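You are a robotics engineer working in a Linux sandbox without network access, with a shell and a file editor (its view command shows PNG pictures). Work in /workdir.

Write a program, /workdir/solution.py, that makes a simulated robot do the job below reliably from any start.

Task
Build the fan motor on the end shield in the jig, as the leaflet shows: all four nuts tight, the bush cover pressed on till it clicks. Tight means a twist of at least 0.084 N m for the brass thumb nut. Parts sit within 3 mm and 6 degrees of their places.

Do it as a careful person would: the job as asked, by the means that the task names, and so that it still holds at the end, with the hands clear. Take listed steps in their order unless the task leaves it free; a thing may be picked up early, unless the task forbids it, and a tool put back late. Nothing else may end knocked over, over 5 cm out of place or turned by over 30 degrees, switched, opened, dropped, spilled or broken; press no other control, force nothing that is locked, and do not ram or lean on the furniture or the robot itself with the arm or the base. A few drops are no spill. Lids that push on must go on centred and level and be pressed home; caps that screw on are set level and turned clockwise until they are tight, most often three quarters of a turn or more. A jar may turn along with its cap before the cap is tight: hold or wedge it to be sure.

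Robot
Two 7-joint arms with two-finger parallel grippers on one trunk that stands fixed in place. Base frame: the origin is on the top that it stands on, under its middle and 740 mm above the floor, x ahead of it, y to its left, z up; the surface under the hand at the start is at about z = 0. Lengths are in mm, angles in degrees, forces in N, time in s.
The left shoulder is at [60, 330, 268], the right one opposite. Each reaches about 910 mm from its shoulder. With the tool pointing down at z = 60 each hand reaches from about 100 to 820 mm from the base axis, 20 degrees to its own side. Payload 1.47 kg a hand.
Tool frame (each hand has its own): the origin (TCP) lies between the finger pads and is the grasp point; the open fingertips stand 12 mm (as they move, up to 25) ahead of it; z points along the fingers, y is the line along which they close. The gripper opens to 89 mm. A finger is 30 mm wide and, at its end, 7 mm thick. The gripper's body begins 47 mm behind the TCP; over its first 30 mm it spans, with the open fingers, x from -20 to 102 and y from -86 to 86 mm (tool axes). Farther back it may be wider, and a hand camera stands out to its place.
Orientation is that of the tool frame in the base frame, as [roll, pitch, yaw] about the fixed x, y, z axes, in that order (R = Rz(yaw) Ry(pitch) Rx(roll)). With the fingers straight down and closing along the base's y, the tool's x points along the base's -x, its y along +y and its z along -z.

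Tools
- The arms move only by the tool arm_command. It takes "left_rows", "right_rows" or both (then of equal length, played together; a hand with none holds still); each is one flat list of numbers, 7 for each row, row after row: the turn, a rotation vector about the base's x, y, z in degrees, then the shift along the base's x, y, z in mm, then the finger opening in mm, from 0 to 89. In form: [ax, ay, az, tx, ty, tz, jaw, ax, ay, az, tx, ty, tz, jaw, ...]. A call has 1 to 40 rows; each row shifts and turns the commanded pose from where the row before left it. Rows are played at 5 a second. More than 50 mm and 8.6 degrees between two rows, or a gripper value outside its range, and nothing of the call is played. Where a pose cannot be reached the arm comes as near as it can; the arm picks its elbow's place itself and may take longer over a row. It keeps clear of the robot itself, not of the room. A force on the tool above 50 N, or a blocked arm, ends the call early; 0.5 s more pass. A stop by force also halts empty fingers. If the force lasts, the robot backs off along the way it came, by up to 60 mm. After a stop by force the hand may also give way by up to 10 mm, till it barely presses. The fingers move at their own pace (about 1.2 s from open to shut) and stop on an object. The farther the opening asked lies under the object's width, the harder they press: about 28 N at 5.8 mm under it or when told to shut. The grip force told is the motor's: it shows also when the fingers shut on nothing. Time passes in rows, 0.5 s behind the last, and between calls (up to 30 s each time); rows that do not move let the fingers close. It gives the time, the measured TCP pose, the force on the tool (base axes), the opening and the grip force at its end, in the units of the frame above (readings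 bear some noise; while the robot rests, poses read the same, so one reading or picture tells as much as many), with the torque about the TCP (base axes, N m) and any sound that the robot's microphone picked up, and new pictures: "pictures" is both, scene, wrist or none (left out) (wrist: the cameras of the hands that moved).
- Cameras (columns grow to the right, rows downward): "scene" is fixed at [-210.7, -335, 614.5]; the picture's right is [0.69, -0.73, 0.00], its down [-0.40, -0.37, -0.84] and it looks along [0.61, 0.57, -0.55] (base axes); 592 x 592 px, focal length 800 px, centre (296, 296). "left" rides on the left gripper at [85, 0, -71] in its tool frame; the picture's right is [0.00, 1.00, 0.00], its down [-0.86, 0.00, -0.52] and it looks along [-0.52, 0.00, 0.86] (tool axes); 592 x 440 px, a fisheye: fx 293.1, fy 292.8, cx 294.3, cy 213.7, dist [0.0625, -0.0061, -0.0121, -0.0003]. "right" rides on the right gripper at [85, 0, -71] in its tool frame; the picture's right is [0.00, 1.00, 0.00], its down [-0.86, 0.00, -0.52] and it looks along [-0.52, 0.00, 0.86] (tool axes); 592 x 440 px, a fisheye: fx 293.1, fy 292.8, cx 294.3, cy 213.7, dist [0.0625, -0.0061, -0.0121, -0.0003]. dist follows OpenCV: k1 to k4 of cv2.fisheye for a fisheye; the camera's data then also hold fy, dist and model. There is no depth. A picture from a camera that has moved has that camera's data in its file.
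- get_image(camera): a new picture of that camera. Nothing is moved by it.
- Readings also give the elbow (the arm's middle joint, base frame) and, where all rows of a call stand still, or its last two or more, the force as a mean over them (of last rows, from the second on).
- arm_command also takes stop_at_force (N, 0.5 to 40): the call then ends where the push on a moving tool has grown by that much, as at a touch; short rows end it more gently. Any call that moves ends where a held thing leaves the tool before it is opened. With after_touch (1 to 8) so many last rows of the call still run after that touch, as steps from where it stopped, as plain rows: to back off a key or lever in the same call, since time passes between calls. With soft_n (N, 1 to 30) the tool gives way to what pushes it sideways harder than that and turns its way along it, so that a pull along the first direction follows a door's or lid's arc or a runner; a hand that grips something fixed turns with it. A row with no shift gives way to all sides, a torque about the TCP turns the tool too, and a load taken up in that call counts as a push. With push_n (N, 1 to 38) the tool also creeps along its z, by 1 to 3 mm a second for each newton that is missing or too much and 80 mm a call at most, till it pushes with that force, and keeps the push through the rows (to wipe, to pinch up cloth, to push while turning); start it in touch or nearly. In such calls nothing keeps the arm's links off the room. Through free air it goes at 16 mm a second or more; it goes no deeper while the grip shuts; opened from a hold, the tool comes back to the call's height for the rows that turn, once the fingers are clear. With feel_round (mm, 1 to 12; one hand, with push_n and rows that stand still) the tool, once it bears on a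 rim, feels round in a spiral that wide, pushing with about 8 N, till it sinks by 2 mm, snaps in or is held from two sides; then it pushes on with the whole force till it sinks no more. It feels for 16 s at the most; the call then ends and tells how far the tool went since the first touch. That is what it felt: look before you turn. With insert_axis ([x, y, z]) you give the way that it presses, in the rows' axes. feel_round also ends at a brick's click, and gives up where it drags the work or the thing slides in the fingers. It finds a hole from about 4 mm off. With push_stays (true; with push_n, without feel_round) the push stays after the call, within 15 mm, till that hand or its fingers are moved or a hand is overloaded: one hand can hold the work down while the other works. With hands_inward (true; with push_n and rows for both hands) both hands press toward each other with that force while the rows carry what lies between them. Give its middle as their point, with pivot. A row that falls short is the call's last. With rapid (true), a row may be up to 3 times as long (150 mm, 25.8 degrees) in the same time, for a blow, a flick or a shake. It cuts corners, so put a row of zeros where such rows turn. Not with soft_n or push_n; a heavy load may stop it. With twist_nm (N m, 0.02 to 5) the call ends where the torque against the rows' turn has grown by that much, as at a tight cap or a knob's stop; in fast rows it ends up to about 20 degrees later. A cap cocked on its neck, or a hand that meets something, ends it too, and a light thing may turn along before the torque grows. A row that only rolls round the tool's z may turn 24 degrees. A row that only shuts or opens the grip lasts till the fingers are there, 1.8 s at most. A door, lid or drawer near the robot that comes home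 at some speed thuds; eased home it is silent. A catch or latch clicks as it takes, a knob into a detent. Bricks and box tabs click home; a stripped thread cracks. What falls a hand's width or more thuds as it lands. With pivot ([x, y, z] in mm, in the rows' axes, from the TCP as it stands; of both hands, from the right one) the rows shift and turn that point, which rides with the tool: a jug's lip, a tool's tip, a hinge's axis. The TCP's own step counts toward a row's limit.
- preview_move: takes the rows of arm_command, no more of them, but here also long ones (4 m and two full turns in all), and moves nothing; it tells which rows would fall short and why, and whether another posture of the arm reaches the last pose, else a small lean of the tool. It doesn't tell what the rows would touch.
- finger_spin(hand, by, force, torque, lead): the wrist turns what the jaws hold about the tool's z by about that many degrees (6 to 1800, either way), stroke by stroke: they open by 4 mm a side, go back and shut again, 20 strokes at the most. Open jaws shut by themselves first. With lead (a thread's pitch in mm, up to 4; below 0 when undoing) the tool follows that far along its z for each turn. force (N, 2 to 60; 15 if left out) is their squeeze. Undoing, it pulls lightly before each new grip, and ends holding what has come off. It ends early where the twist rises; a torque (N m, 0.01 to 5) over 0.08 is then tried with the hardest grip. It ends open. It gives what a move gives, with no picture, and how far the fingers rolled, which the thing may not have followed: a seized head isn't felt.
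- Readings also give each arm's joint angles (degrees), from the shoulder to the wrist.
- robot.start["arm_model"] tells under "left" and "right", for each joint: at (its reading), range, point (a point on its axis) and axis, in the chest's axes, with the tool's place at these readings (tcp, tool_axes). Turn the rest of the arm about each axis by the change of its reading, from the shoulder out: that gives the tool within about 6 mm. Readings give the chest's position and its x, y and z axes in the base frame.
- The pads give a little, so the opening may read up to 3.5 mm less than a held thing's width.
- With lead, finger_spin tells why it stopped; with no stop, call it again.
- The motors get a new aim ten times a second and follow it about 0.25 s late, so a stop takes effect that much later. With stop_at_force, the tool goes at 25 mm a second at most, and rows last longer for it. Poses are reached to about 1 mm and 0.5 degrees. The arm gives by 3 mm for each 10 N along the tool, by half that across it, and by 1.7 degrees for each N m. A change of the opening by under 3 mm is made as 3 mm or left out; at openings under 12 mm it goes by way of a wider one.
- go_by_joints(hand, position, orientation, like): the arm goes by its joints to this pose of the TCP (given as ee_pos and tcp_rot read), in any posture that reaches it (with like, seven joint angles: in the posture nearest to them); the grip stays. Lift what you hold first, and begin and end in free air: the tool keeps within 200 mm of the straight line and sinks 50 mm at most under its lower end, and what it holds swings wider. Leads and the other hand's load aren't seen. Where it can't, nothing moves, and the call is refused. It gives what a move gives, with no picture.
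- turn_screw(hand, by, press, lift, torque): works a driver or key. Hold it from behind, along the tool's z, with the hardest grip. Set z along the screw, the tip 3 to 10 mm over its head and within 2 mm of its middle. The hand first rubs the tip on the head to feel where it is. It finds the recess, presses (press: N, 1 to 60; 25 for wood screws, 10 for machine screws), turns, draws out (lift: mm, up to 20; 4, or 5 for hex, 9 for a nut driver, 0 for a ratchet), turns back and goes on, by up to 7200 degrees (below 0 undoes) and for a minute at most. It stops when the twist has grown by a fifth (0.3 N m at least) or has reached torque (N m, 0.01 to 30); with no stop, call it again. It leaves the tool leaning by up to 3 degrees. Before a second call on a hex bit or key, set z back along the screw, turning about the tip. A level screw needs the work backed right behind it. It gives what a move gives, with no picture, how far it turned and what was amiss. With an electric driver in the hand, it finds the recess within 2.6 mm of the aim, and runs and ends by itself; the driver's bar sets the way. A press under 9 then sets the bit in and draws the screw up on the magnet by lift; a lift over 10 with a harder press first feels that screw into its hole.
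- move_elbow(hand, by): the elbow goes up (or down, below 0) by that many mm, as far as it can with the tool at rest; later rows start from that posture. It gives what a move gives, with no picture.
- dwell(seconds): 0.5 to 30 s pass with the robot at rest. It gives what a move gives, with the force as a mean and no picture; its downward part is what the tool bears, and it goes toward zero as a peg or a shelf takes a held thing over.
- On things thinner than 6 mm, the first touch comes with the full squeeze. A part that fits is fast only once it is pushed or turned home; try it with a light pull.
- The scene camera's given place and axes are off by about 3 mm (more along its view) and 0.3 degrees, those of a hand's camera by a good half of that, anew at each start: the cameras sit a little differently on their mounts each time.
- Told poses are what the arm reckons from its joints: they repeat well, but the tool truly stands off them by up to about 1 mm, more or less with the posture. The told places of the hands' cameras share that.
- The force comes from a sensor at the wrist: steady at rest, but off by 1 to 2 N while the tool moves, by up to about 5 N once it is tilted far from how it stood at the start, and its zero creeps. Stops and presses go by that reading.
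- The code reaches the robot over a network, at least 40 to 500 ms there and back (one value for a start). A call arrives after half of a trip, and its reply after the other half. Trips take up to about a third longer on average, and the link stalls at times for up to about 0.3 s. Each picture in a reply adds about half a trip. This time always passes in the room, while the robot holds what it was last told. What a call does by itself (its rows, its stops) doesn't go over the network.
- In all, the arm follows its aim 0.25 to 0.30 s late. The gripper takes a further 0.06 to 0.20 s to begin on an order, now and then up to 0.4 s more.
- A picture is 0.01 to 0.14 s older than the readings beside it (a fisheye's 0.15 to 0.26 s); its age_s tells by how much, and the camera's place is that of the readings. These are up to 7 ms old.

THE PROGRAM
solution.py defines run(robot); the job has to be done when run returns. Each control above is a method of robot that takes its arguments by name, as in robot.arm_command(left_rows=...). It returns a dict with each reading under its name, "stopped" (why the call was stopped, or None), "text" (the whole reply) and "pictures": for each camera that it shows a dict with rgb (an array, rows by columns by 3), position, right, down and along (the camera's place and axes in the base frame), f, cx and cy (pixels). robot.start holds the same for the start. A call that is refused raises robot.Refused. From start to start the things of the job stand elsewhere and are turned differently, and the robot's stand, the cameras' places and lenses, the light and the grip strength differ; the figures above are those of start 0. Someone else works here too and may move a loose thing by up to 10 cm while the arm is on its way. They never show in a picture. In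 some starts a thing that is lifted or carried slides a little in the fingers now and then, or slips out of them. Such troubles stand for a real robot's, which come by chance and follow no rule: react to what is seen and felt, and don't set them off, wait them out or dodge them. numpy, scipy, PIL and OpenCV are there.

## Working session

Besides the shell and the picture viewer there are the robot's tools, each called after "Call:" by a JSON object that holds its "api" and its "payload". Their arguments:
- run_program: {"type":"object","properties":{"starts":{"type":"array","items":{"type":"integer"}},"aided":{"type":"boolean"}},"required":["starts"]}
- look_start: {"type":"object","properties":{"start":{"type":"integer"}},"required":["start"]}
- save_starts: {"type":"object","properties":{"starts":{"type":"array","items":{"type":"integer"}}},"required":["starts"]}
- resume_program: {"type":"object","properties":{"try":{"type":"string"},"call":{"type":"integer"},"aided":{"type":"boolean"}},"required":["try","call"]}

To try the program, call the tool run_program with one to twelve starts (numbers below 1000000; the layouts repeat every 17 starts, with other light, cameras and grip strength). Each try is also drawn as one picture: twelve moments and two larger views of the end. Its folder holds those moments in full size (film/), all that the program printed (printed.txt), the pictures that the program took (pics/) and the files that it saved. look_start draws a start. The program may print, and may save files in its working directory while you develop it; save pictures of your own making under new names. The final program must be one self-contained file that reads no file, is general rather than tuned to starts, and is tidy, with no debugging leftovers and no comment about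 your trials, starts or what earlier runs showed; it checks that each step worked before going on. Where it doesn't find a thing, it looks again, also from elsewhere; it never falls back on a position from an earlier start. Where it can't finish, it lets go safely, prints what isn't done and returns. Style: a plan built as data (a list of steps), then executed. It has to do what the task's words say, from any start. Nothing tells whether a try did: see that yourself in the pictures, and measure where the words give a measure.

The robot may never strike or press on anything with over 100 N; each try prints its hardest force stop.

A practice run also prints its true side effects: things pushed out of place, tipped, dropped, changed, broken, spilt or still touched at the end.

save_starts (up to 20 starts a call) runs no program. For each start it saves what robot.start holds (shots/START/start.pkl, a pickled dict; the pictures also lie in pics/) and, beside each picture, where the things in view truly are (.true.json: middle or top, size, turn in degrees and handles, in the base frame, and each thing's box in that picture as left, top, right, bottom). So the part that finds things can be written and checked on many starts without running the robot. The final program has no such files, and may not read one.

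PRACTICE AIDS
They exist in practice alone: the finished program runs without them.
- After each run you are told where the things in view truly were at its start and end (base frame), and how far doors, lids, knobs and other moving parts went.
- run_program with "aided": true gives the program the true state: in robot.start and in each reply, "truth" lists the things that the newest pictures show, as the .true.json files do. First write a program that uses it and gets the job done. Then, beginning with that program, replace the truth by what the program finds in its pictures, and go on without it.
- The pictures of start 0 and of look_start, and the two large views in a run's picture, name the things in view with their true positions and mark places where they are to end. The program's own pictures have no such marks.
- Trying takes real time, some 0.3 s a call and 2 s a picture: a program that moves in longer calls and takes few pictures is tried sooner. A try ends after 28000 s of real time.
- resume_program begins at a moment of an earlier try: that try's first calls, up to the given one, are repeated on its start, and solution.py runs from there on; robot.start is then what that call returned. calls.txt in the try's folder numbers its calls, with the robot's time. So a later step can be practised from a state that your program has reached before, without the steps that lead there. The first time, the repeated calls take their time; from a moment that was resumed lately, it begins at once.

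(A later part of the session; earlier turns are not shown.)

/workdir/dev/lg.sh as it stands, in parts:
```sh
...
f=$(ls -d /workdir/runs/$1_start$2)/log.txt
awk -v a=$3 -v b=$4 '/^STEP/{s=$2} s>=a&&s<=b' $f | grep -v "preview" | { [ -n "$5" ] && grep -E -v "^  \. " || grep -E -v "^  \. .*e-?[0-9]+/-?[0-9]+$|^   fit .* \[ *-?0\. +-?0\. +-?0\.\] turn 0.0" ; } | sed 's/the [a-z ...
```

Call:
{"api": "run_program", "payload": {"starts": [88,105,91,108,100,117,98,96,101,86,92,97], "aided": true}}

```text
start 88: the program ran to its end; ended at 1578 s after 775 calls; force stops 0; side effects: none; picture: runs/020_start88/film.png
truly, at the start (base frame, mm): bronze bush middle [418.0, 159.0, 7.0], turned -42.0 degrees; felt oil ring middle [370.0, 489.0, 23.0], turned -97.0 degrees; bronze bush middle [175.0, 231.0, 7.0], turned -97.0 degrees; felt oil ring middle [370.0, 434.0, 23.0], turned -90.0 degrees; wound stator middle [462.0, 530.0, 21.0], turned 55.0 degrees; cage rotor middle [310.0, 473.0, 50.0], turned 69.0 degrees; blue spacer middle [416.0, 230.0, 6.0], turned -9.0 degrees; red fibre washer middle [370.0, 379.0, 22.0], turned -90.0 degrees; front end shield middle [238.0, 379.0, 13.0], turned -115.0 degrees; white shaft collar middle [259.0, 80.0, 8.0], turned 109.0 degrees; box capacitor middle [253.0, 33.0, 16.0], turned 31.0 degrees; brass thumb nut middle [393.0, 318.0, 7.0], turned -94.0 degrees; brass thumb nut middle [303.0, 86.0, 7.0], turned -172.0 degrees; brass thumb nut middle [102.0, 183.0, 7.0], turned -143.0 degrees; brass thumb nut middle [387.0, 67.0, 7.0], turned -97.0 degrees; black bush cover middle [396.0, -84.0, 8.0], turned 48.0 degrees
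truly, at the end (base frame, mm): wound stator middle [250.0, 214.0, 52.0], turned 0.0 degrees; cage rotor middle [250.0, 214.0, 76.0], turned 40.0 degrees; front end shield middle [249.0, 214.0, 76.0], turned -90.0 degrees; white shaft collar middle [249.0, 214.0, 109.0], turned 158.0 degrees; box capacitor middle [295.0, 214.0, 40.0], turned 90.0 degrees; brass thumb nut middle [273.0, 237.0, 92.0], turned 74.0 degrees; brass thumb nut middle [227.0, 191.0, 92.0], turned -94.0 degrees; brass thumb nut middle [227.0, 237.0, 92.0], turned 23.0 degrees; brass thumb nut middle [273.0, 191.0, 92.0], turned 112.0 degrees; black bush cover middle [249.0, 214.0, 92.0], turned 98.0 degrees; parts bin middle [530.0, -530.0, 63.0], turned -88.0 degrees

start 105: the program ran to its end; ended at 1595 s after 772 calls; force stops 0; side effects: none; picture: runs/020_start105/film.png
truly, at the start (base frame, mm): bronze bush middle [418.0, 159.0, 7.0], turned -42.0 degrees; felt oil ring middle [370.0, 489.0, 23.0], turned -97.0 degrees; bronze bush middle [175.0, 231.0, 7.0], turned -97.0 degrees; felt oil ring middle [370.0, 434.0, 23.0], turned -90.0 degrees; wound stator middle [462.0, 530.0, 21.0], turned 55.0 degrees; cage rotor middle [310.0, 473.0, 50.0], turned 69.0 degrees; blue spacer middle [416.0, 230.0, 6.0], turned -9.0 degrees; red fibre washer middle [370.0, 379.0, 22.0], turned -90.0 degrees; front end shield middle [238.0, 379.0, 13.0], turned -115.0 degrees; white shaft collar middle [259.0, 80.0, 8.0], turned 109.0 degrees; box capacitor middle [253.0, 33.0, 16.0], turned 31.0 degrees; brass thumb nut middle [393.0, 318.0, 7.0], turned -94.0 degrees; brass thumb nut middle [303.0, 86.0, 7.0], turned -172.0 degrees; brass thumb nut middle [102.0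, 183.0, 7.0], turned -143.0 degrees; brass thumb nut middle [387.0, 67.0, 7.0], turned -97.0 degrees; black bush cover middle [396.0, -84.0, 8.0], turned 48.0 degrees
truly, at the end (base frame, mm): wound stator middle [250.0, 214.0, 52.0], turned 0.0 degrees; cage rotor middle [251.0, 214.0, 76.0], turned 35.0 degrees; front end shield middle [251.0, 214.0, 76.0], turned -90.0 degrees; white shaft collar middle [251.0, 214.0, 109.0], turned 157.0 degrees; box capacitor middle [296.0, 215.0, 40.0], turned 90.0 degrees; brass thumb nut middle [273.0, 237.0, 92.0], turned 133.0 degrees; brass thumb nut middle [227.0, 191.0, 92.0], turned -94.0 degrees; brass thumb nut middle [227.0, 237.0, 92.0], turned 23.0 degrees; brass thumb nut middle [273.0, 191.0, 92.0], turned 119.0 degrees; black bush cover middle [251.0, 214.0, 92.0], turned 97.0 degrees; parts bin middle [530.0, -530.0, 63.0], turned -88.0 degrees

start 91: the program ran to its end; ended at 2013 s after 801 calls; force stops 0; side effects: none; picture: runs/020_start91/film.png
truly, at the start (base frame, mm): bronze bush middle [246.0, 181.0, 7.0], turned 135.0 degrees; felt oil ring middle [320.0, 339.0, 23.0], turned -90.0 degrees; bronze bush middle [-37.0, 288.0, 7.0], turned -179.0 degrees; felt oil ring middle [320.0, 284.0, 23.0], turned -90.0 degrees; wound stator middle [287.0, 442.0, 21.0], turned -37.0 degrees; cage rotor middle [-4.0, 102.0, 50.0], turned 7.0 degrees; blue spacer middle [203.0, 186.0, 6.0], turned -71.0 degrees; red fibre washer middle [320.0, 229.0, 22.0], turned -90.0 degrees; front end shield middle [129.0, -58.0, 13.0], turned -83.0 degrees; white shaft collar middle [333.0, -43.0, 8.0], turned 19.0 degrees; box capacitor middle [58.0, 89.0, 16.0], turned 138.0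 degrees; brass thumb nut middle [165.0, -322.0, 7.0], turned 144.0 degrees; brass thumb nut middle [287.0, -161.0, 7.0], turned 94.0 degrees; brass thumb nut middle [150.0, 189.0, 7.0], turned 145.0 degrees; brass thumb nut middle [245.0, -139.0, 7.0], turned -129.0 degrees; black bush cover middle [398.0, -236.0, 8.0], turned -165.0 degrees
truly, at the end (base frame, mm): felt oil ring middle [201.0, 65.0, 92.0], turned -120.0 degrees; bronze bush middle [200.0, 65.0, 90.0], turned -150.0 degrees; wound stator middle [201.0, 64.0, 52.0], turned -90.0 degrees; cage rotor middle [201.0, 65.0, 76.0], turned -9.0 degrees; front end shield middle [200.0, 65.0, 76.0], turned -180.0 degrees; white shaft collar middle [200.0, 64.0, 109.0], turned 63.0 degrees; box capacitor middle [247.0, 65.0, 40.0], turned 90.0 degrees; brass thumb nut middle [223.0, 41.0, 92.0], turned -27.0 degrees; brass thumb nut middle [177.0, 87.0, 92.0], turned -98.0 degrees; brass thumb nut middle [177.0, 41.0, 92.0], turned -92.0 degrees; brass thumb nut middle [223.0, 87.0, 92.0], turned 6.0 degrees; black bush cover middle [200.0, 65.0, 92.0], turned -90.0 degrees; parts bin middle [480.0, -680.0, 63.0], turned -88.0 degrees

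start 108: the program ran to its end; ended at 1815 s after 817 calls; force stops 0; side effects: none; picture: runs/020_start108/film.png
truly, at the start (base frame, mm): bronze bush middle [246.0, 181.0, 7.0], turned 135.0 degrees; felt oil ring middle [320.0, 339.0, 23.0], turned -90.0 degrees; bronze bush middle [-37.0, 288.0, 7.0], turned -179.0 degrees; felt oil ring middle [320.0, 284.0, 23.0], turned -90.0 degrees; wound stator middle [287.0, 442.0, 21.0], turned -37.0 degrees; cage rotor middle [-4.0, 102.0, 50.0], turned 7.0 degrees; blue spacer middle [203.0, 186.0, 6.0], turned -71.0 degrees; red fibre washer middle [320.0, 229.0, 22.0], turned -90.0 degrees; front end shield middle [129.0, -58.0, 13.0], turned -83.0 degrees; white shaft collar middle [333.0, -43.0, 8.0], turned 19.0 degrees; box capacitor middle [58.0, 89.0, 16.0], turned 138.0 degrees; brass thumb nut middle [165.0, -322.0, 7.0], turned 144.0 degrees; brass thumb nut middle [287.0, -161.0, 7.0], turned 94.0 degrees; brass thumb nut middle [150.0, 189.0, 7.0], turned 145.0 degrees; brass thumb nut middle [245.0, -139.0, 7.0], turned -129.0 degrees; black bush cover middle [398.0, -236.0, 8.0], turned -165.0 degrees
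truly, at the end (base frame, mm): felt oil ring middle [201.0, 65.0, 92.0], turned 105.0 degrees; bronze bush middle [202.0, 65.0, 91.0], turned -166.0 degrees; wound stator middle [201.0, 64.0, 52.0], turned -90.0 degrees; cage rotor middle [201.0, 65.0, 76.0], turned -12.0 degrees; front end shield middle [201.0, 65.0, 76.0], turned -180.0 degrees; white shaft collar middle [202.0, 65.0, 109.0], turned 63.0 degrees; box capacitor middle [246.0, 65.0, 40.0], turned 90.0 degrees; brass thumb nut middle [223.0, 42.0, 92.0], turned -55.0 degrees; brass thumb nut middle [177.0, 87.0, 92.0], turned -99.0 degrees; brass thumb nut middle [177.0, 42.0, 92.0], turned 11.0 degrees; brass thumb nut middle [223.0, 88.0, 92.0], turned 2.0 degrees; black bush cover middle [201.0, 65.0, 92.0], turned -88.0 degrees; parts bin middle [480.0, -680.0, 63.0], turned -88.0 degrees

start 100: the program ran to its end; ended at 769 s after 429 calls; force stops 0; side effects: none; picture: runs/020_start100/film.png
truly, at the start (base frame, mm): bronze bush middle [427.0, 383.0, 7.0], turned 66.0 degrees; felt oil ring middle [370.0, 589.0, 23.0], turned -90.0 degrees; bronze bush middle [157.0, 246.0, 7.0], turned -152.0 degrees; felt oil ring middle [370.0, 534.0, 23.0], turned -90.0 degrees; wound stator middle [28.0, 498.0, 21.0], turned 166.0 degrees; cage rotor middle [106.0, 502.0, 50.0], turned -50.0 degrees; blue spacer middle [403.0, 338.0, 6.0], turned -21.0 degrees; red fibre washer middle [370.0, 479.0, 22.0], turned -90.0 degrees; front end shield middle [181.0, -26.0, 13.0], turned -74.0 degrees; white shaft collar middle [327.0, 135.0, 8.0], turned 162.0 degrees; box capacitor middle [383.0, 77.0, 16.0], turned 141.0 degrees; brass thumb nut middle [162.0, 153.0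, 7.0], turned 173.0 degrees; brass thumb nut middle [422.0, 2.0, 7.0], turned -46.0 degrees; brass thumb nut middle [221.0, 440.0, 7.0], turned -19.0 degrees; brass thumb nut middle [288.0, -29.0, 7.0], turned 63.0 degrees; black bush cover middle [270.0, 165.0, 8.0], turned 66.0 degrees
truly, at the end (base frame, mm): felt oil ring middle [370.0, 589.0, 23.0], turned -90.0 degrees; bronze bush middle [241.0, 115.0, 7.0], turned -156.0 degrees; wound stator middle [250.0, 314.0, 52.0], turned 0.0 degrees; cage rotor middle [251.0, 314.0, 76.0], turned -124.0 degrees; front end shield middle [250.0, 315.0, 77.0], turned 0.0 degrees; white shaft collar middle [327.0, 135.0, 8.0], turned 162.0 degrees; box capacitor middle [296.0, 313.0, 40.0], turned 90.0 degrees; brass thumb nut middle [162.0, 153.0, 7.0], turned 173.0 degrees; brass thumb nut middle [422.0, 2.0, 7.0], turned -46.0 degrees; brass thumb nut middle [227.0, 291.0, 93.0], turned 76.0 degrees; brass thumb nut middle [288.0, -29.0, 7.0], turned 63.0 degrees; black bush cover middle [270.0, 165.0, 8.0], turned 66.0 degrees; parts bin middle [530.0, -430.0, 63.0], turned -88.0 degrees; rear end shield middle [264.0, 314.0, 58.0], turned -90.0 degrees
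Stopped: the nut does not get tight. Not fitted: nut, nut, nut, nut, bush, felt ring, cover, collar.

start 117: the program ran to its end; ended at 1866 s after 775 calls; force stops 0; side effects: none; picture: runs/020_start117/film.png
truly, at the start (base frame, mm): bronze bush middle [427.0, 383.0, 7.0], turned 66.0 degrees; felt oil ring middle [370.0, 589.0, 23.0], turned -90.0 degrees; bronze bush middle [157.0, 246.0, 7.0], turned -152.0 degrees; felt oil ring middle [370.0, 534.0, 23.0], turned -90.0 degrees; wound stator middle [28.0, 498.0, 21.0], turned 166.0 degrees; cage rotor middle [106.0, 502.0, 50.0], turned -50.0 degrees; blue spacer middle [403.0, 338.0, 6.0], turned -21.0 degrees; red fibre washer middle [370.0, 479.0, 22.0], turned -90.0 degrees; front end shield middle [181.0, -26.0, 13.0], turned -74.0 degrees; white shaft collar middle [327.0, 135.0, 8.0], turned 162.0 degrees; box capacitor middle [383.0, 77.0, 16.0], turned 141.0 degrees; brass thumb nut middle [162.0, 153.0, 7.0], turned 173.0 degrees; brass thumb nut middle [422.0, 2.0, 7.0], turned -46.0 degrees; brass thumb nut middle [221.0, 440.0, 7.0], turned -19.0 degrees; brass thumb nut middle [288.0, -29.0, 7.0], turned 63.0 degrees; black bush cover middle [270.0, 165.0, 8.0], turned 66.0 degrees
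truly, at the end (base frame, mm): wound stator middle [251.0, 314.0, 52.0], turned 0.0 degrees; cage rotor middle [251.0, 314.0, 76.0], turned -123.0 degrees; front end shield middle [251.0, 314.0, 76.0], turned 0.0 degrees; white shaft collar middle [251.0, 314.0, 109.0], turned -167.0 degrees; box capacitor middle [297.0, 314.0, 40.0], turned 90.0 degrees; brass thumb nut middle [227.0, 291.0, 92.0], turned -128.0 degrees; brass thumb nut middle [273.0, 291.0, 92.0], turned -176.0 degrees; brass thumb nut middle [273.0, 337.0, 92.0], turned -133.0 degrees; brass thumb nut middle [227.0, 337.0, 92.0], turned 104.0 degrees; black bush cover middle [251.0, 314.0, 92.0], turned 111.0 degrees; parts bin middle [530.0, -430.0, 63.0], turned -88.0 degrees; rear end shield middle [264.0, 314.0, 58.0], turned -90.0 degrees
Trying again: the nut is not in the fingers.

start 98: the program ran to its end; ended at 1589 s after 734 calls; force stops 0; side effects: none; picture: runs/020_start98/film.png
truly, at the start (base frame, mm): bronze bush middle [266.0, -133.0, 7.0], turned -35.0 degrees; felt oil ring middle [369.0, 289.0, 23.0], turned -97.0 degrees; bronze bush middle [100.0, 256.0, 7.0], turned 40.0 degrees; felt oil ring middle [370.0, 234.0, 23.0], turned -90.0 degrees; wound stator middle [503.0, 302.0, 21.0], turned -174.0 degrees; cage rotor middle [217.0, 346.0, 50.0], turned -96.0 degrees; blue spacer middle [309.0, 180.0, 6.0], turned 159.0 degrees; red fibre washer middle [370.0, 179.0, 22.0], turned -90.0 degrees; front end shield middle [228.0, 181.0, 13.0], turned -114.0 degrees; white shaft collar middle [358.0, 4.0, 8.0], turned -91.0 degrees; box capacitor middle [212.0, -164.0, 16.0], turned -52.0 degrees; brass thumb nut middle [83.0, 177.0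, 7.0], turned -58.0 degrees; brass thumb nut middle [281.0, -278.0, 7.0], turned -30.0 degrees; brass thumb nut middle [306.0, -203.0, 7.0], turned 135.0 degrees; brass thumb nut middle [220.0, 115.0, 7.0], turned 70.0 degrees; black bush cover middle [379.0, -361.0, 8.0], turned 72.0 degrees
truly, at the end (base frame, mm): felt oil ring middle [369.0, 289.0, 23.0], turned -97.0 degrees; bronze bush middle [100.0, 256.0, 7.0], turned 40.0 degrees; wound stator middle [251.0, 13.0, 52.0], turned 179.0 degrees; cage rotor middle [250.0, 14.0, 76.0], turned 173.0 degrees; front end shield middle [250.0, 14.0, 76.0], turned -90.0 degrees; white shaft collar middle [358.0, 4.0, 8.0], turned -91.0 degrees; box capacitor middle [296.0, 13.0, 40.0], turned -91.0 degrees; brass thumb nut middle [273.0, -9.0, 92.0], turned 160.0 degrees; brass thumb nut middle [227.0, 37.0, 92.0], turned -55.0 degrees; brass thumb nut middle [273.0, 37.0, 92.0], turned -25.0 degrees; brass thumb nut middle [227.0, -9.0, 92.0], turned -13.0 degrees; black bush cover middle [379.0, -361.0, 8.0], turned 72.0 degrees
Trying again: the nut is not in the fingers.
Trying again: the nut is not in the fingers.
Trying again: the bush is out of reach.
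Trying again: the bush is out of reach.
Trying again: the bush is out of reach.
Trying again: the bush is out of reach.
Trying again: the bush is out of reach.
Trying again: the bush is out of reach.
Trying again: the bush is out of reach.
Stopped: the bush is out of reach. Not fitted: bush, felt ring, cover, collar.

start 96: the program ran to its end; ended at 811 s after 501 calls; force stops 0; side effects: none; picture: runs/020_start96/film.png
truly, at the start (base frame, mm): bronze bush middle [422.0, 437.0, 7.0], turned -122.0 degrees; felt oil ring middle [607.0, 297.0, 23.0], turned -135.0 degrees; bronze bush middle [466.0, 262.0, 7.0], turned 128.0 degrees; felt oil ring middle [568.0, 258.0, 23.0], turned -135.0 degrees; wound stator middle [363.0, 394.0, 21.0], turned -122.0 degrees; cage rotor middle [307.0, 329.0, 50.0], turned 155.0 degrees; blue spacer middle [277.0, 94.0, 6.0], turned -139.0 degrees; red fibre washer middle [530.0, 219.0, 22.0], turned -135.0 degrees; front end shield middle [245.0, -11.0, 13.0], turned -89.0 degrees; white shaft collar middle [200.0, -79.0, 8.0], turned -126.0 degrees; box capacitor middle [108.0, 46.0, 16.0], turned 52.0 degrees; brass thumb nut middle [376.0, 60.0, 7.0], turned -73.0 degrees; brass thumb nut middle [283.0, 53.0, 7.0], turned -169.0 degrees; brass thumb nut middle [436.0, 206.0, 7.0], turned 58.0 degrees; brass thumb nut middle [114.0, -95.0, 7.0], turned 122.0 degrees; black bush cover middle [185.0, 204.0, 8.0], turned 23.0 degrees
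truly, at the end (base frame, mm): bronze bush middle [422.0, 437.0, 7.0], turned -122.0 degrees; felt oil ring middle [607.0, 297.0, 23.0], turned -135.0 degrees; wound stator middle [330.0, 187.0, 52.0], turned 135.0 degrees; cage rotor middle [330.0, 187.0, 76.0], turned 157.0 degrees; blue spacer middle [330.0, 186.0, 70.0], turned -36.0 degrees; red fibre washer middle [252.0, 144.0, 2.0], turned -152.0 degrees; front end shield middle [245.0, -11.0, 13.0], turned -89.0 degrees; white shaft collar middle [200.0, -79.0, 8.0], turned -126.0 degrees; box capacitor middle [362.0, 154.0, 40.0], turned 45.0 degrees; brass thumb nut middle [376.0, 60.0, 7.0], turned -73.0 degrees; brass thumb nut middle [283.0, 53.0, 7.0], turned -169.0 degrees; brass thumb nut middle [436.0, 206.0, 7.0], turned 58.0 degrees; brass thumb nut middle [114.0, -95.0, 7.0], turned 122.0 degrees; black bush cover middle [185.0, 204.0, 8.0], turned 23.0 degrees; fan motor leaflet middle [538.0, -55.0, 133.0], turned -133.0 degrees
Trying again: the rotor is not in the fingers.
Trying again: the washer does not go down into its seat.
Trying again: the washer is not in the fingers.
Trying again: the washer is not in the fingers.
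Trying again: the fingers did not close on the washer.
Trying again: the fingers did not close on the washer.
Trying again: the fingers did not close on the washer.
Trying again: the washer is not in the fingers.
Stopped: the washer is out of reach. Not fitted: washer, front shield, nut, nut, nut, nut, bush, felt ring, cover, collar.

start 101: the program ran to its end; ended at 1737 s after 783 calls; force stops 0; side effects: none; picture: runs/020_start101/film.png
truly, at the start (base frame, mm): bronze bush middle [182.0, 219.0, 7.0], turned 94.0 degrees; felt oil ring middle [420.0, 439.0, 23.0], turned -90.0 degrees; bronze bush middle [466.0, 83.0, 7.0], turned -78.0 degrees; felt oil ring middle [420.0, 384.0, 23.0], turned -90.0 degrees; wound stator middle [458.0, 226.0, 21.0], turned -16.0 degrees; cage rotor middle [232.0, 473.0, 50.0], turned 38.0 degrees; blue spacer middle [104.0, 212.0, 6.0], turned -78.0 degrees; red fibre washer middle [420.0, 329.0, 22.0], turned -90.0 degrees; front end shield middle [233.0, 321.0, 13.0], turned -21.0 degrees; white shaft collar middle [243.0, -6.0, 8.0], turned -98.0 degrees; box capacitor middle [356.0, 17.0, 16.0], turned -70.0 degrees; brass thumb nut middle [397.0, -28.0, 7.0], turned 28.0 degrees; brass thumb nut middle [217.0, 59.0, 7.0], turned 28.0 degrees; brass thumb nut middle [282.0, 54.0, 7.0], turned 116.0 degrees; brass thumb nut middle [125.0, 65.0, 7.0], turned -16.0 degrees; black bush cover middle [254.0, -205.0, 8.0], turned 73.0 degrees
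truly, at the end (base frame, mm): wound stator middle [301.0, 164.0, 52.0], turned -180.0 degrees; cage rotor middle [301.0, 164.0, 76.0], turned -6.0 degrees; front end shield middle [301.0, 164.0, 76.0], turned 0.0 degrees; white shaft collar middle [302.0, 165.0, 109.0], turned -39.0 degrees; box capacitor middle [346.0, 164.0, 40.0], turned -90.0 degrees; brass thumb nut middle [323.0, 141.0, 92.0], turned -126.0 degrees; brass thumb nut middle [323.0, 187.0, 92.0], turned 97.0 degrees; brass thumb nut middle [277.0, 141.0, 92.0], turned -93.0 degrees; brass thumb nut middle [277.0, 187.0, 92.0], turned -57.0 degrees; black bush cover middle [301.0, 164.0, 92.0], turned 149.0 degrees

start 86: the program ran to its end; ended at 1920 s after 904 calls; force stops 0; side effects: none; picture: runs/020_start86/film.png
truly, at the start (base frame, mm): bronze bush middle [259.0, -176.0, 7.0], turned 9.0 degrees; felt oil ring middle [370.0, 289.0, 23.0], turned -90.0 degrees; bronze bush middle [225.0, -99.0, 7.0], turned 45.0 degrees; felt oil ring middle [370.0, 234.0, 23.0], turned -90.0 degrees; wound stator middle [278.0, 166.0, 21.0], turned -69.0 degrees; cage rotor middle [109.0, 252.0, 50.0], turned -158.0 degrees; blue spacer middle [431.0, 240.0, 6.0], turned -87.0 degrees; red fibre washer middle [370.0, 179.0, 22.0], turned -90.0 degrees; front end shield middle [131.0, 88.0, 13.0], turned 136.0 degrees; white shaft collar middle [398.0, -253.0, 8.0], turned -118.0 degrees; box capacitor middle [385.0, 29.0, 16.0], turned -172.0 degrees; brass thumb nut middle [233.0, -334.0, 7.0], turned 111.0 degrees; brass thumb nut middle [408.0, 91.0, 7.0], turned -76.0 degrees; brass thumb nut middle [315.0, -213.0, 7.0], turned -156.0 degrees; brass thumb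 nut middle [355.0, 90.0, 7.0], turned -79.0 degrees; black bush cover middle [191.0, -152.0, 8.0], turned -108.0 degrees
truly, at the end (base frame, mm): wound stator middle [251.0, 13.0, 52.0], turned -90.0 degrees; cage rotor middle [251.0, 14.0, 76.0], turned -98.0 degrees; front end shield middle [251.0, 14.0, 76.0], turned -180.0 degrees; white shaft collar middle [250.0, 15.0, 109.0], turned -43.0 degrees; box capacitor middle [297.0, 14.0, 40.0], turned 90.0 degrees; brass thumb nut middle [227.0, 37.0, 92.0], turned 160.0 degrees; brass thumb nut middle [273.0, 37.0, 92.0], turned -22.0 degrees; brass thumb nut middle [273.0, -9.0, 92.0], turned -86.0 degrees; brass thumb nut middle [227.0, -9.0, 92.0], turned -35.0 degrees; black bush cover middle [251.0, 14.0, 92.0], turned -153.0 degrees
Trying again: the nut is not in the fingers.
Trying again: the nut is not in the fingers.
Trying again: the nut is not in the fingers.

start 92: the program ran to its end; ended at 2029 s after 857 calls; force stops 0; side effects: none; picture: runs/020_start92/film.png
truly, at the start (base frame, mm): bronze bush middle [246.0, 417.0, 7.0], turned 166.0 degrees; felt oil ring middle [420.0, 439.0, 23.0], turned -90.0 degrees; bronze bush middle [268.0, 9.0, 7.0], turned 23.0 degrees; felt oil ring middle [420.0, 384.0, 23.0], turned -90.0 degrees; wound stator middle [427.0, 62.0, 21.0], turned -81.0 degrees; cage rotor middle [289.0, 375.0, 50.0], turned 83.0 degrees; blue spacer middle [438.0, 536.0, 6.0], turned 16.0 degrees; red fibre washer middle [420.0, 329.0, 22.0], turned -90.0 degrees; front end shield middle [203.0, 264.0, 13.0], turned -100.0 degrees; white shaft collar middle [317.0, -34.0, 8.0], turned 126.0 degrees; box capacitor middle [370.0, -11.0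, 16.0], turned -77.0 degrees; brass thumb nut middle [400.0, 203.0, 7.0], turned 30.0 degrees; brass thumb nut middle [199.0, -216.0, 7.0], turned 101.0 degrees; brass thumb nut middle [537.0, -90.0, 7.0], turned -115.0 degrees; brass thumb nut middle [217.0, 37.0, 7.0], turned -149.0 degrees; black bush cover middle [155.0, 189.0, 8.0], turned 25.0 degrees
truly, at the end (base frame, mm): wound stator middle [300.0, 164.0, 52.0], turned -90.0 degrees; cage rotor middle [300.0, 164.0, 76.0], turned 67.0 degrees; front end shield middle [300.0, 164.0, 76.0], turned -90.0 degrees; white shaft collar middle [301.0, 164.0, 109.0], turned -174.0 degrees; box capacitor middle [347.0, 164.0, 40.0], turned -90.0 degrees; brass thumb nut middle [323.0, 187.0, 92.0], turned -105.0 degrees; brass thumb nut middle [323.0, 141.0, 92.0], turned 8.0 degrees; brass thumb nut middle [277.0, 187.0, 92.0], turned -5.0 degrees; brass thumb nut middle [277.0, 141.0, 92.0], turned -41.0 degrees; black bush cover middle [300.0, 164.0, 92.0], turned 85.0 degrees

start 97: the program ran to its end; ended at 1559 s after 732 calls; force stops 0; side effects: none; picture: runs/020_start97/film.png
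truly, at the start (base frame, mm): bronze bush middle [190.0, 250.0, 7.0], turned 83.0 degrees; felt oil ring middle [420.0, 339.0, 23.0], turned -90.0 degrees; bronze bush middle [369.0, 177.0, 7.0], turned 144.0 degrees; felt oil ring middle [420.0, 284.0, 23.0], turned -90.0 degrees; wound stator middle [194.0, 388.0, 21.0], turned 149.0 degrees; cage rotor middle [436.0, 63.0, 50.0], turned -82.0 degrees; blue spacer middle [310.0, 409.0, 6.0], turned -161.0 degrees; red fibre washer middle [420.0, 229.0, 22.0], turned -90.0 degrees; front end shield middle [185.0, 79.0, 13.0], turned -63.0 degrees; white shaft collar middle [458.0, -114.0, 8.0], turned 62.0 degrees; box capacitor middle [266.0, 234.0, 16.0], turned 142.0 degrees; brass thumb nut middle [293.0, -55.0, 7.0], turned 27.0 degrees; brass thumb nut middle [416.0, 129.0, 7.0], turned -5.0 degrees; brass thumb nut middle [485.0, -45.0, 7.0], turned -40.0 degrees; brass thumb nut middle [387.0, -201.0, 7.0], turned -165.0 degrees; black bush cover middle [251.0, -114.0, 8.0], turned 92.0 degrees
truly, at the end (base frame, mm): wound stator middle [300.0, 63.0, 52.0], turned 90.0 degrees; cage rotor middle [300.0, 64.0, 76.0], turned -141.0 degrees; front end shield middle [300.0, 64.0, 76.0], turned 0.0 degrees; white shaft collar middle [300.0, 64.0, 109.0], turned 122.0 degrees; box capacitor middle [346.0, 65.0, 40.0], turned 90.0 degrees; brass thumb nut middle [323.0, 41.0, 92.0], turned -15.0 degrees; brass thumb nut middle [277.0, 41.0, 92.0], turned -38.0 degrees; brass thumb nut middle [323.0, 87.0, 92.0], turned -25.0 degrees; brass thumb nut middle [277.0, 87.0, 92.0], turned -39.0 degrees; black bush cover middle [300.0, 64.0, 92.0], turned 62.0 degrees
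Trying again: the nut is not in the fingers.
```

```bash
cd /workdir; for f in runs/020_*/log.txt; do grep -n "is not in the fingers" $f | cut -d: -f1 | while read n; do echo "== $f"; awk -v n=$n 'NR<n' $f | grep TAKE | tail -1 | cut -c1-150; awk -v n=$n 'NR<n && NR>=n-3' $f | grep -v preview | sed -E 's/ F \[[^]]*\]//; s/stopped in row [0-9]* \([a-z]* hand\)//; s/; the commanded.*//' | cut -c1-170; done; done
```

```text
== runs/020_start117/log.txt
 TAKE l SHIFT nut@[219.9 440.2   6.3] ax[-0.94, 0.33, 0.0] yaw161 [ 34. 196.  29. -53. -10.] > [  5. 320.  29.  91. -10.]
  . 366 603s l 3r j0 [223.3 439.2  28.7] w 12.8 27.9 e-5/4
  . 367 605s l 5r j0 [230.  436.4  67.7] w 12.8 27.6 e-5/8
  . 369 608s l go_by_joints [358.4 371.8  64. ] w 0.0 20.6 e-1/1 stopped (left hand): the held thing left the tool
== runs/020_start86/log.txt
 TAKE r use nut@[ 448.7 -235.5    8.5] ax[-0.0, 0.0, 1.0] yaw104 [ 14. 400.  32.   0.  -0.] > [ 66. 402. 116.  25.   0.]
  . 528 1093s r 6r j0 [ 449.1 -235.9   72.5] w 12.9 27.8 e8/-2
  . 530 1095s r 2r j0 [ 449.4 -236.   122.8] w 12.9 28.1 e8/2
  . 531 1096s r go_by_joints [357.  -68.4 153.8] w 0.0 22.7 e5/3 heard: thud stopped (right hand): the held thing left the tool
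== runs/020_start86/log.txt
 TAKE r use nut@[ 340.6 -347.1    6.3] ax[-0.03, -1.0, 0.0] yaw-2 [ -6. 282.  27. -86.   0.] > [ -3. 394.  28.  61.  68.]
  . 567 1140s r 6r j0 [ 339.8 -357.9   67.7] w 12.2 27.9 e2/3
  . 569 1144s r go_by_joints [ 453.8 -354.2   59.9] w 12.2 27.9 e-3/1
  . 570 1146s r go_by_joints [ 453.2 -353.8   59.6] w 0.0 20.5 e-2/8 stopped (right hand): the held thing left the tool
== runs/020_start86/log.txt
 TAKE l use nut@[ 365.3 -114.4    6.3] ax[-0.51, -0.86, 0.0] yaw-121 [-57. 544.  27. -64.  -0.] > [ 21. 394.  28.  61.  68.]
  . 683 1441s l go_by_joints [429.4 468.1 234.4] w 12.2 28.4 e1/-2
  . 684 1443s l go_by_joints [429.2 467.9 235.3] w 12.2 27.5 e1/-6
  . 685 1444s l go_by_joints [428.9 468.1 234.9] w 0.0 22.3 e-0/-3 heard: thud stopped (left hand): the held thing left the tool
== runs/020_start96/log.txt
 TAKE l use rotor@[306.7 328.8  49.2] ax[0.0, 0.0, 1.0] yaw0 [ -0. 247. 105.   0.  -0.] > [-28. 304. 131. -17.   0.]
  . 197 321s l 1r j0 [306.6 329.  103.9] w 8.1 27.2 e0/1
  . 198 323s l 3r j0 [306.7 329.  103.9] w 8.1 27.7 e0/0
  . 199 324s l 7r j0 [306.  328.9 142.8] w 0.0 20.2 e0/0 : the held thing left the tool
== runs/020_start96/log.txt
 TAKE l use washer@[691.  599.3   1.5] ax[0.0, 0.0, 1.0] yaw-0 [ 23. 686.  27. -53.   0.] > [-28. 304. 104. -17.   0.]
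  . 333 616s l 5r j0 [690.7 599.1  58.3] w 20.3 27.5 e-2/-3
  . 335 618s l go_by_joints [635.4 437.5  87.7] w 20.3 28.1 e0/1
  . 336 620s l go_by_joints [544.5 313.3 115.4] w 0.0 22.5 e1/1 heard: thud stopped (left hand): the held thing left the tool
== runs/020_start96/log.txt
 TAKE l use washer@[564.6 408.7   1.5] ax[0.0, 0.0, 1.0] yaw-0 [  9. 511.  27.   6.   0.] > [-28. 304. 104. -17.   0.]
  . 364 655s l 5r j0 [564.6 408.3  57. ] w 20.8 27.2 e-0/-1
  . 366 656s l 1r j0 [564.6 408.2  59.5] w 20.8 28.1 e-0/-1
  . 367 658s l go_by_joints [510.5 312.3  99.1] w 0.0 22.0 e6/3 stopped (left hand): the held thing left the tool
== runs/020_start96/log.txt
 TAKE l use washer@[497.3 278.9   1.5] ax[0.0, 0.0, 1.0] yaw-0 [ -7. 440.  27.   7.  -0.] > [-28. 304. 104. -17.   0.]
   fit 30 share 0.55 [0.3 0.4 0. ] turn 0.2
   fit 1 share 0.41 [ 2.6 -0.8  0. ] turn 0.0
  . 486 790s l 1r j0 [331.  186.  170.6] w 0.0 22.7 e1/-3 heard: thud : the held thing left the tool
== runs/020_start97/log.txt
 TAKE l use nut@[293.9 -53.9   6.3] ax[-0.87, -0.49, 0.0] yaw-150 [-60. 449.  27. -90.  -0.] > [-33. 474.  28. -61.  68.]
  . 335 493s l go_by_joints [457.9  72.3  85.4] w 12.9 27.8 e2/-5
  . 336 495s l go_by_joints [458.6  73.3  85.2] w 12.9 28.0 e2/-11
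  . 337 497s l go_by_joints [455.5  75.8  81.6] w 0.0 23.0 e2/-12 stopped (left hand): the held thing left the tool
== runs/020_start98/log.txt
 TAKE l SHIFT nut@[ 82.7 177.5   6.3] ax[0.52, -0.86, 0.0] yaw-59 [-82. 151.  30.  23. -20.] > [-74. 285.  30.   0. -20.]
  . 481 1009s l 1r j0 [ 81.2 179.9  30.2] w 12.8 28.1 e3/-4
  . 482 1010s l 3r j0 [ 81.2 179.9  30.2] w 12.8 27.9 e3/-3
  . 483 1012s l 6r j0 [ 87.3 170.1  63.7] w 0.0 22.3 e3/-4 : the held thing left the tool
== runs/020_start98/log.txt
 TAKE r use nut@[159.  104.9   6.3] ax[0.84, 0.54, -0.0] yaw122 [ 76. 454.  27. -44.   0.] > [ 37. 394.  28.  61.  68.]
  . 669 1365s r 3r j0 [167.4 111.2  27. ] w 12.4 27.6 e-0/1
  . 670 1367s r 6r j0 [167.4 110.5  67.5] w 12.4 28.4 e-0/1
  . 672 1368s r 3r j0 [166.8 110.1 160.4] w 0.0 20.0 e1/-0 heard: thud : the held thing left the tool
```

```bash
cd /workdir; tail -24 runs/020_start100/log.txt | grep -v preview | cut -c1-280; echo; grep -E "finger_spin" runs/020_start117/log.txt | cut -c1-230
```

```text
  . 410 602s l 6r j0 [390.6 106.4  72.4] F [-0.1 -0.7 -0.1] w 12.5 28.2 e1/0
  . 412 604s l go_by_joints [342.3 183.3 107.2] F [ 0.2 -0.3 -0.3] w 12.5 27.6 e-1/2
  . 413 605s l go_by_joints [281.2 246.  142.3] F [ 0.4 -0.3 -0.4] w 12.5 27.8 e0/-1
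  . 414 606s l go_by_joints [210.3 292.2 177.1] F [ 0.3  0.1 -0.6] w 12.5 27.6 e-0/2
  . 415 608s l 2r j0 picture=wrist [210.5 292.1 177.2] F [ 0.4 -0.1 -0.3] w 12.5 27.8 e-0/2
   fit nut share 0.73 [-0.  -0.1 -0.2] turn 0.0
 LOAD shift [0. 0. 0.] lean -0.0 nut@[210.4 292.1 153.5] ax[0.0, -0.0, 1.0] yaw-90 TRUE [211.0, 292.0, 153.0] yaw -136.0 tilt 0 z [145.0, 162.0]
   fit 41 share 0.69 [ 0.5  0.1 -0. ] turn 0.1
  . 416 609s l 1r j0 [228.2 291.8 177.2] F [ 0.3 -0.7  0. ] w 12.5 28.4 e-1/6
  . 417 611s l 10r j0 stop_at=4 [227.8 291.9 131.1] F [ 0.4 -0.3 -0.1] w 12.5 27.9 e-1/4
  . 418 613s l 12r j0 stop_at=4 [227.4 291.8 125.8] F [ 0.  -0.7  0.2] w 12.5 28.0 e-1/4 TOUCH
  . 419 631s l 3r j0 push_n=8 feel_ro=2.5 [224.1 286.6 118.3] F [6.2 5.9 5.8] w 12.8 28.3 e1/-3 the left tool went since the first touch: [-3.2, -5.0, -2.0]
 INSERTED height 2.1 off [-2.7 -4.7  2.1]
  . 420 693s l finger_spin by=1800 lead=0.7 torque=0.12 [227.1 291.1 115.2] F [ 0.4 -0.4  0.2] w 20.0 0.1 e-29/121 fingers rolled: 1050.0 strokes: 7
  . 421 754s l finger_spin by=1800 lead=0.7 torque=0.12 [225.6 291.6 112.5] F [ 0.1  0.1 -0.1] w 20.0 0.0 e22/-88 fingers rolled: 900.0 strokes: 6
  . 422 757s l finger_spin by=1800 lead=0.7 torque=0.12 [226.1 290.9 112.8] F [ 0.  -1.4  0. ] w 12.5 28.1 e22/-90 fingers rolled: 0.0 strokes: 0 stopped: the wrist has no room to roll
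  . 423 759s l finger_spin by=1800 lead=0.7 torque=0.12 [226.1 290.9 112.8] F [-0.1 -1.2 -0.2] w 12.5 27.7 e22/-90 fingers rolled: 0.0 strokes: 0 stopped: the wrist has no room to roll
  . 424 761s l finger_spin by=1800 lead=0.7 torque=0.12 [226.1 290.9 112.8] F [-0.1 -1.2  0. ] w 12.5 28.3 e22/-89 fingers rolled: 0.0 strokes: 0 stopped: the wrist has no room to roll
 TROUBLE fit the nut does not get tight
  . 425 763s l 8r j12 [226.  291.3 170.4] F [0.3 0.1 0.1] w 11.9 0.0 e17/-102
  . 426 764s l move_elbow by=200 [225.9 291.3 170.2] F [ 0.3 -0.5  0.2] w 11.9 0.1 e0/-4 left hand out of reach, approached as far as the arm can: row 1
  . 428 767s l go_by_joints [257.4 416.3 254.9] F [ 0.2 -0.6 -0.4] w 11.9 0.1 e-1/5
  . 429 769s l go_by_joints [190.4 555.7 339.8] F [ 0.4 -0.6  0.4] w 11.9 0.0 e-1/6
END t 769 real 1735

  . 435 767s l finger_spin by=1800 lead=0.7 torque=0.12 [225.6 291.4 120.3] F [ 0.   0.  -0.3] w 20.9 0.0 e-4/19 fingers rolled: 1050.0 strokes: 7
  . 436 834s l finger_spin by=1800 lead=0.7 torque=0.12 [226.6 291.1 119.8] F [-0.1 -0.3 -0.2] w 20.0 0.0 e-19/81 fingers rolled: 480.0 strokes: 8
  . 437 899s l finger_spin by=1800 lead=0.7 torque=0.12 [227.5 291.9 117.2] F [ 0.2 -0.7  0.4] w 20.0 0.1 e11/-43 fingers rolled: 747.0 strokes: 7 stopped: the twist at the wrist rose to the torque asked for
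  . 503 1058s l finger_spin by=1800 lead=0.7 torque=0.12 [272.6 337.5 117.9] F [-0.3 -0.7  0.8] w 20.0 0.1 e-50/211 fingers rolled: 1110.0 strokes: 7
  . 504 1134s l finger_spin by=1800 lead=0.7 torque=0.12 [272.7 337.8 115.6] F [-0.4 -0.8  0.7] w 20.0 0.0 e-31/115 fingers rolled: 1031.0 strokes: 8 stopped: the twist at the wrist rose to the torque asked for
  . 575 1295s l finger_spin by=1800 lead=0.7 torque=0.12 [226.5 337.5 118.8] F [-0.5 -0.7  0.9] w 20.0 0.1 e-39/176 fingers rolled: 1030.0 strokes: 7
  . 576 1366s l finger_spin by=1800 lead=0.7 torque=0.12 [226.2 337.4 116.4] F [-0.2 -0.8  1. ] w 20.0 0.1 e-42/191 fingers rolled: 1080.0 strokes: 7
  . 577 1389s l finger_spin by=1800 lead=0.7 torque=0.12 [225.9 337.8 116.2] F [-0.4 -1.1  1.1] w 20.0 0.1 e-22/91 fingers rolled: 41.0 strokes: 2 stopped: the twist at the wrist rose to the torque asked for
  . 644 1553s l finger_spin by=1800 lead=0.7 torque=0.12 [273.2 291.8 118. ] F [-0.6 -1.4  0.8] w 20.0 0.0 e-48/199 fingers rolled: 1120.0 strokes: 7
  . 645 1613s l finger_spin by=1800 lead=0.7 torque=0.12 [273.3 291.8 116.4] F [-1.1 -1.4  0.9] w 20.0 0.0 e-49/199 fingers rolled: 900.0 strokes: 6
  . 646 1637s l finger_spin by=1800 lead=0.7 torque=0.12 [273.6 292.  116.3] F [-0.8 -1.1  0.9] w 20.0 0.1 e-29/108 fingers rolled: 134.0 strokes: 3 stopped: the twist at the wrist rose to the torque asked for
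```

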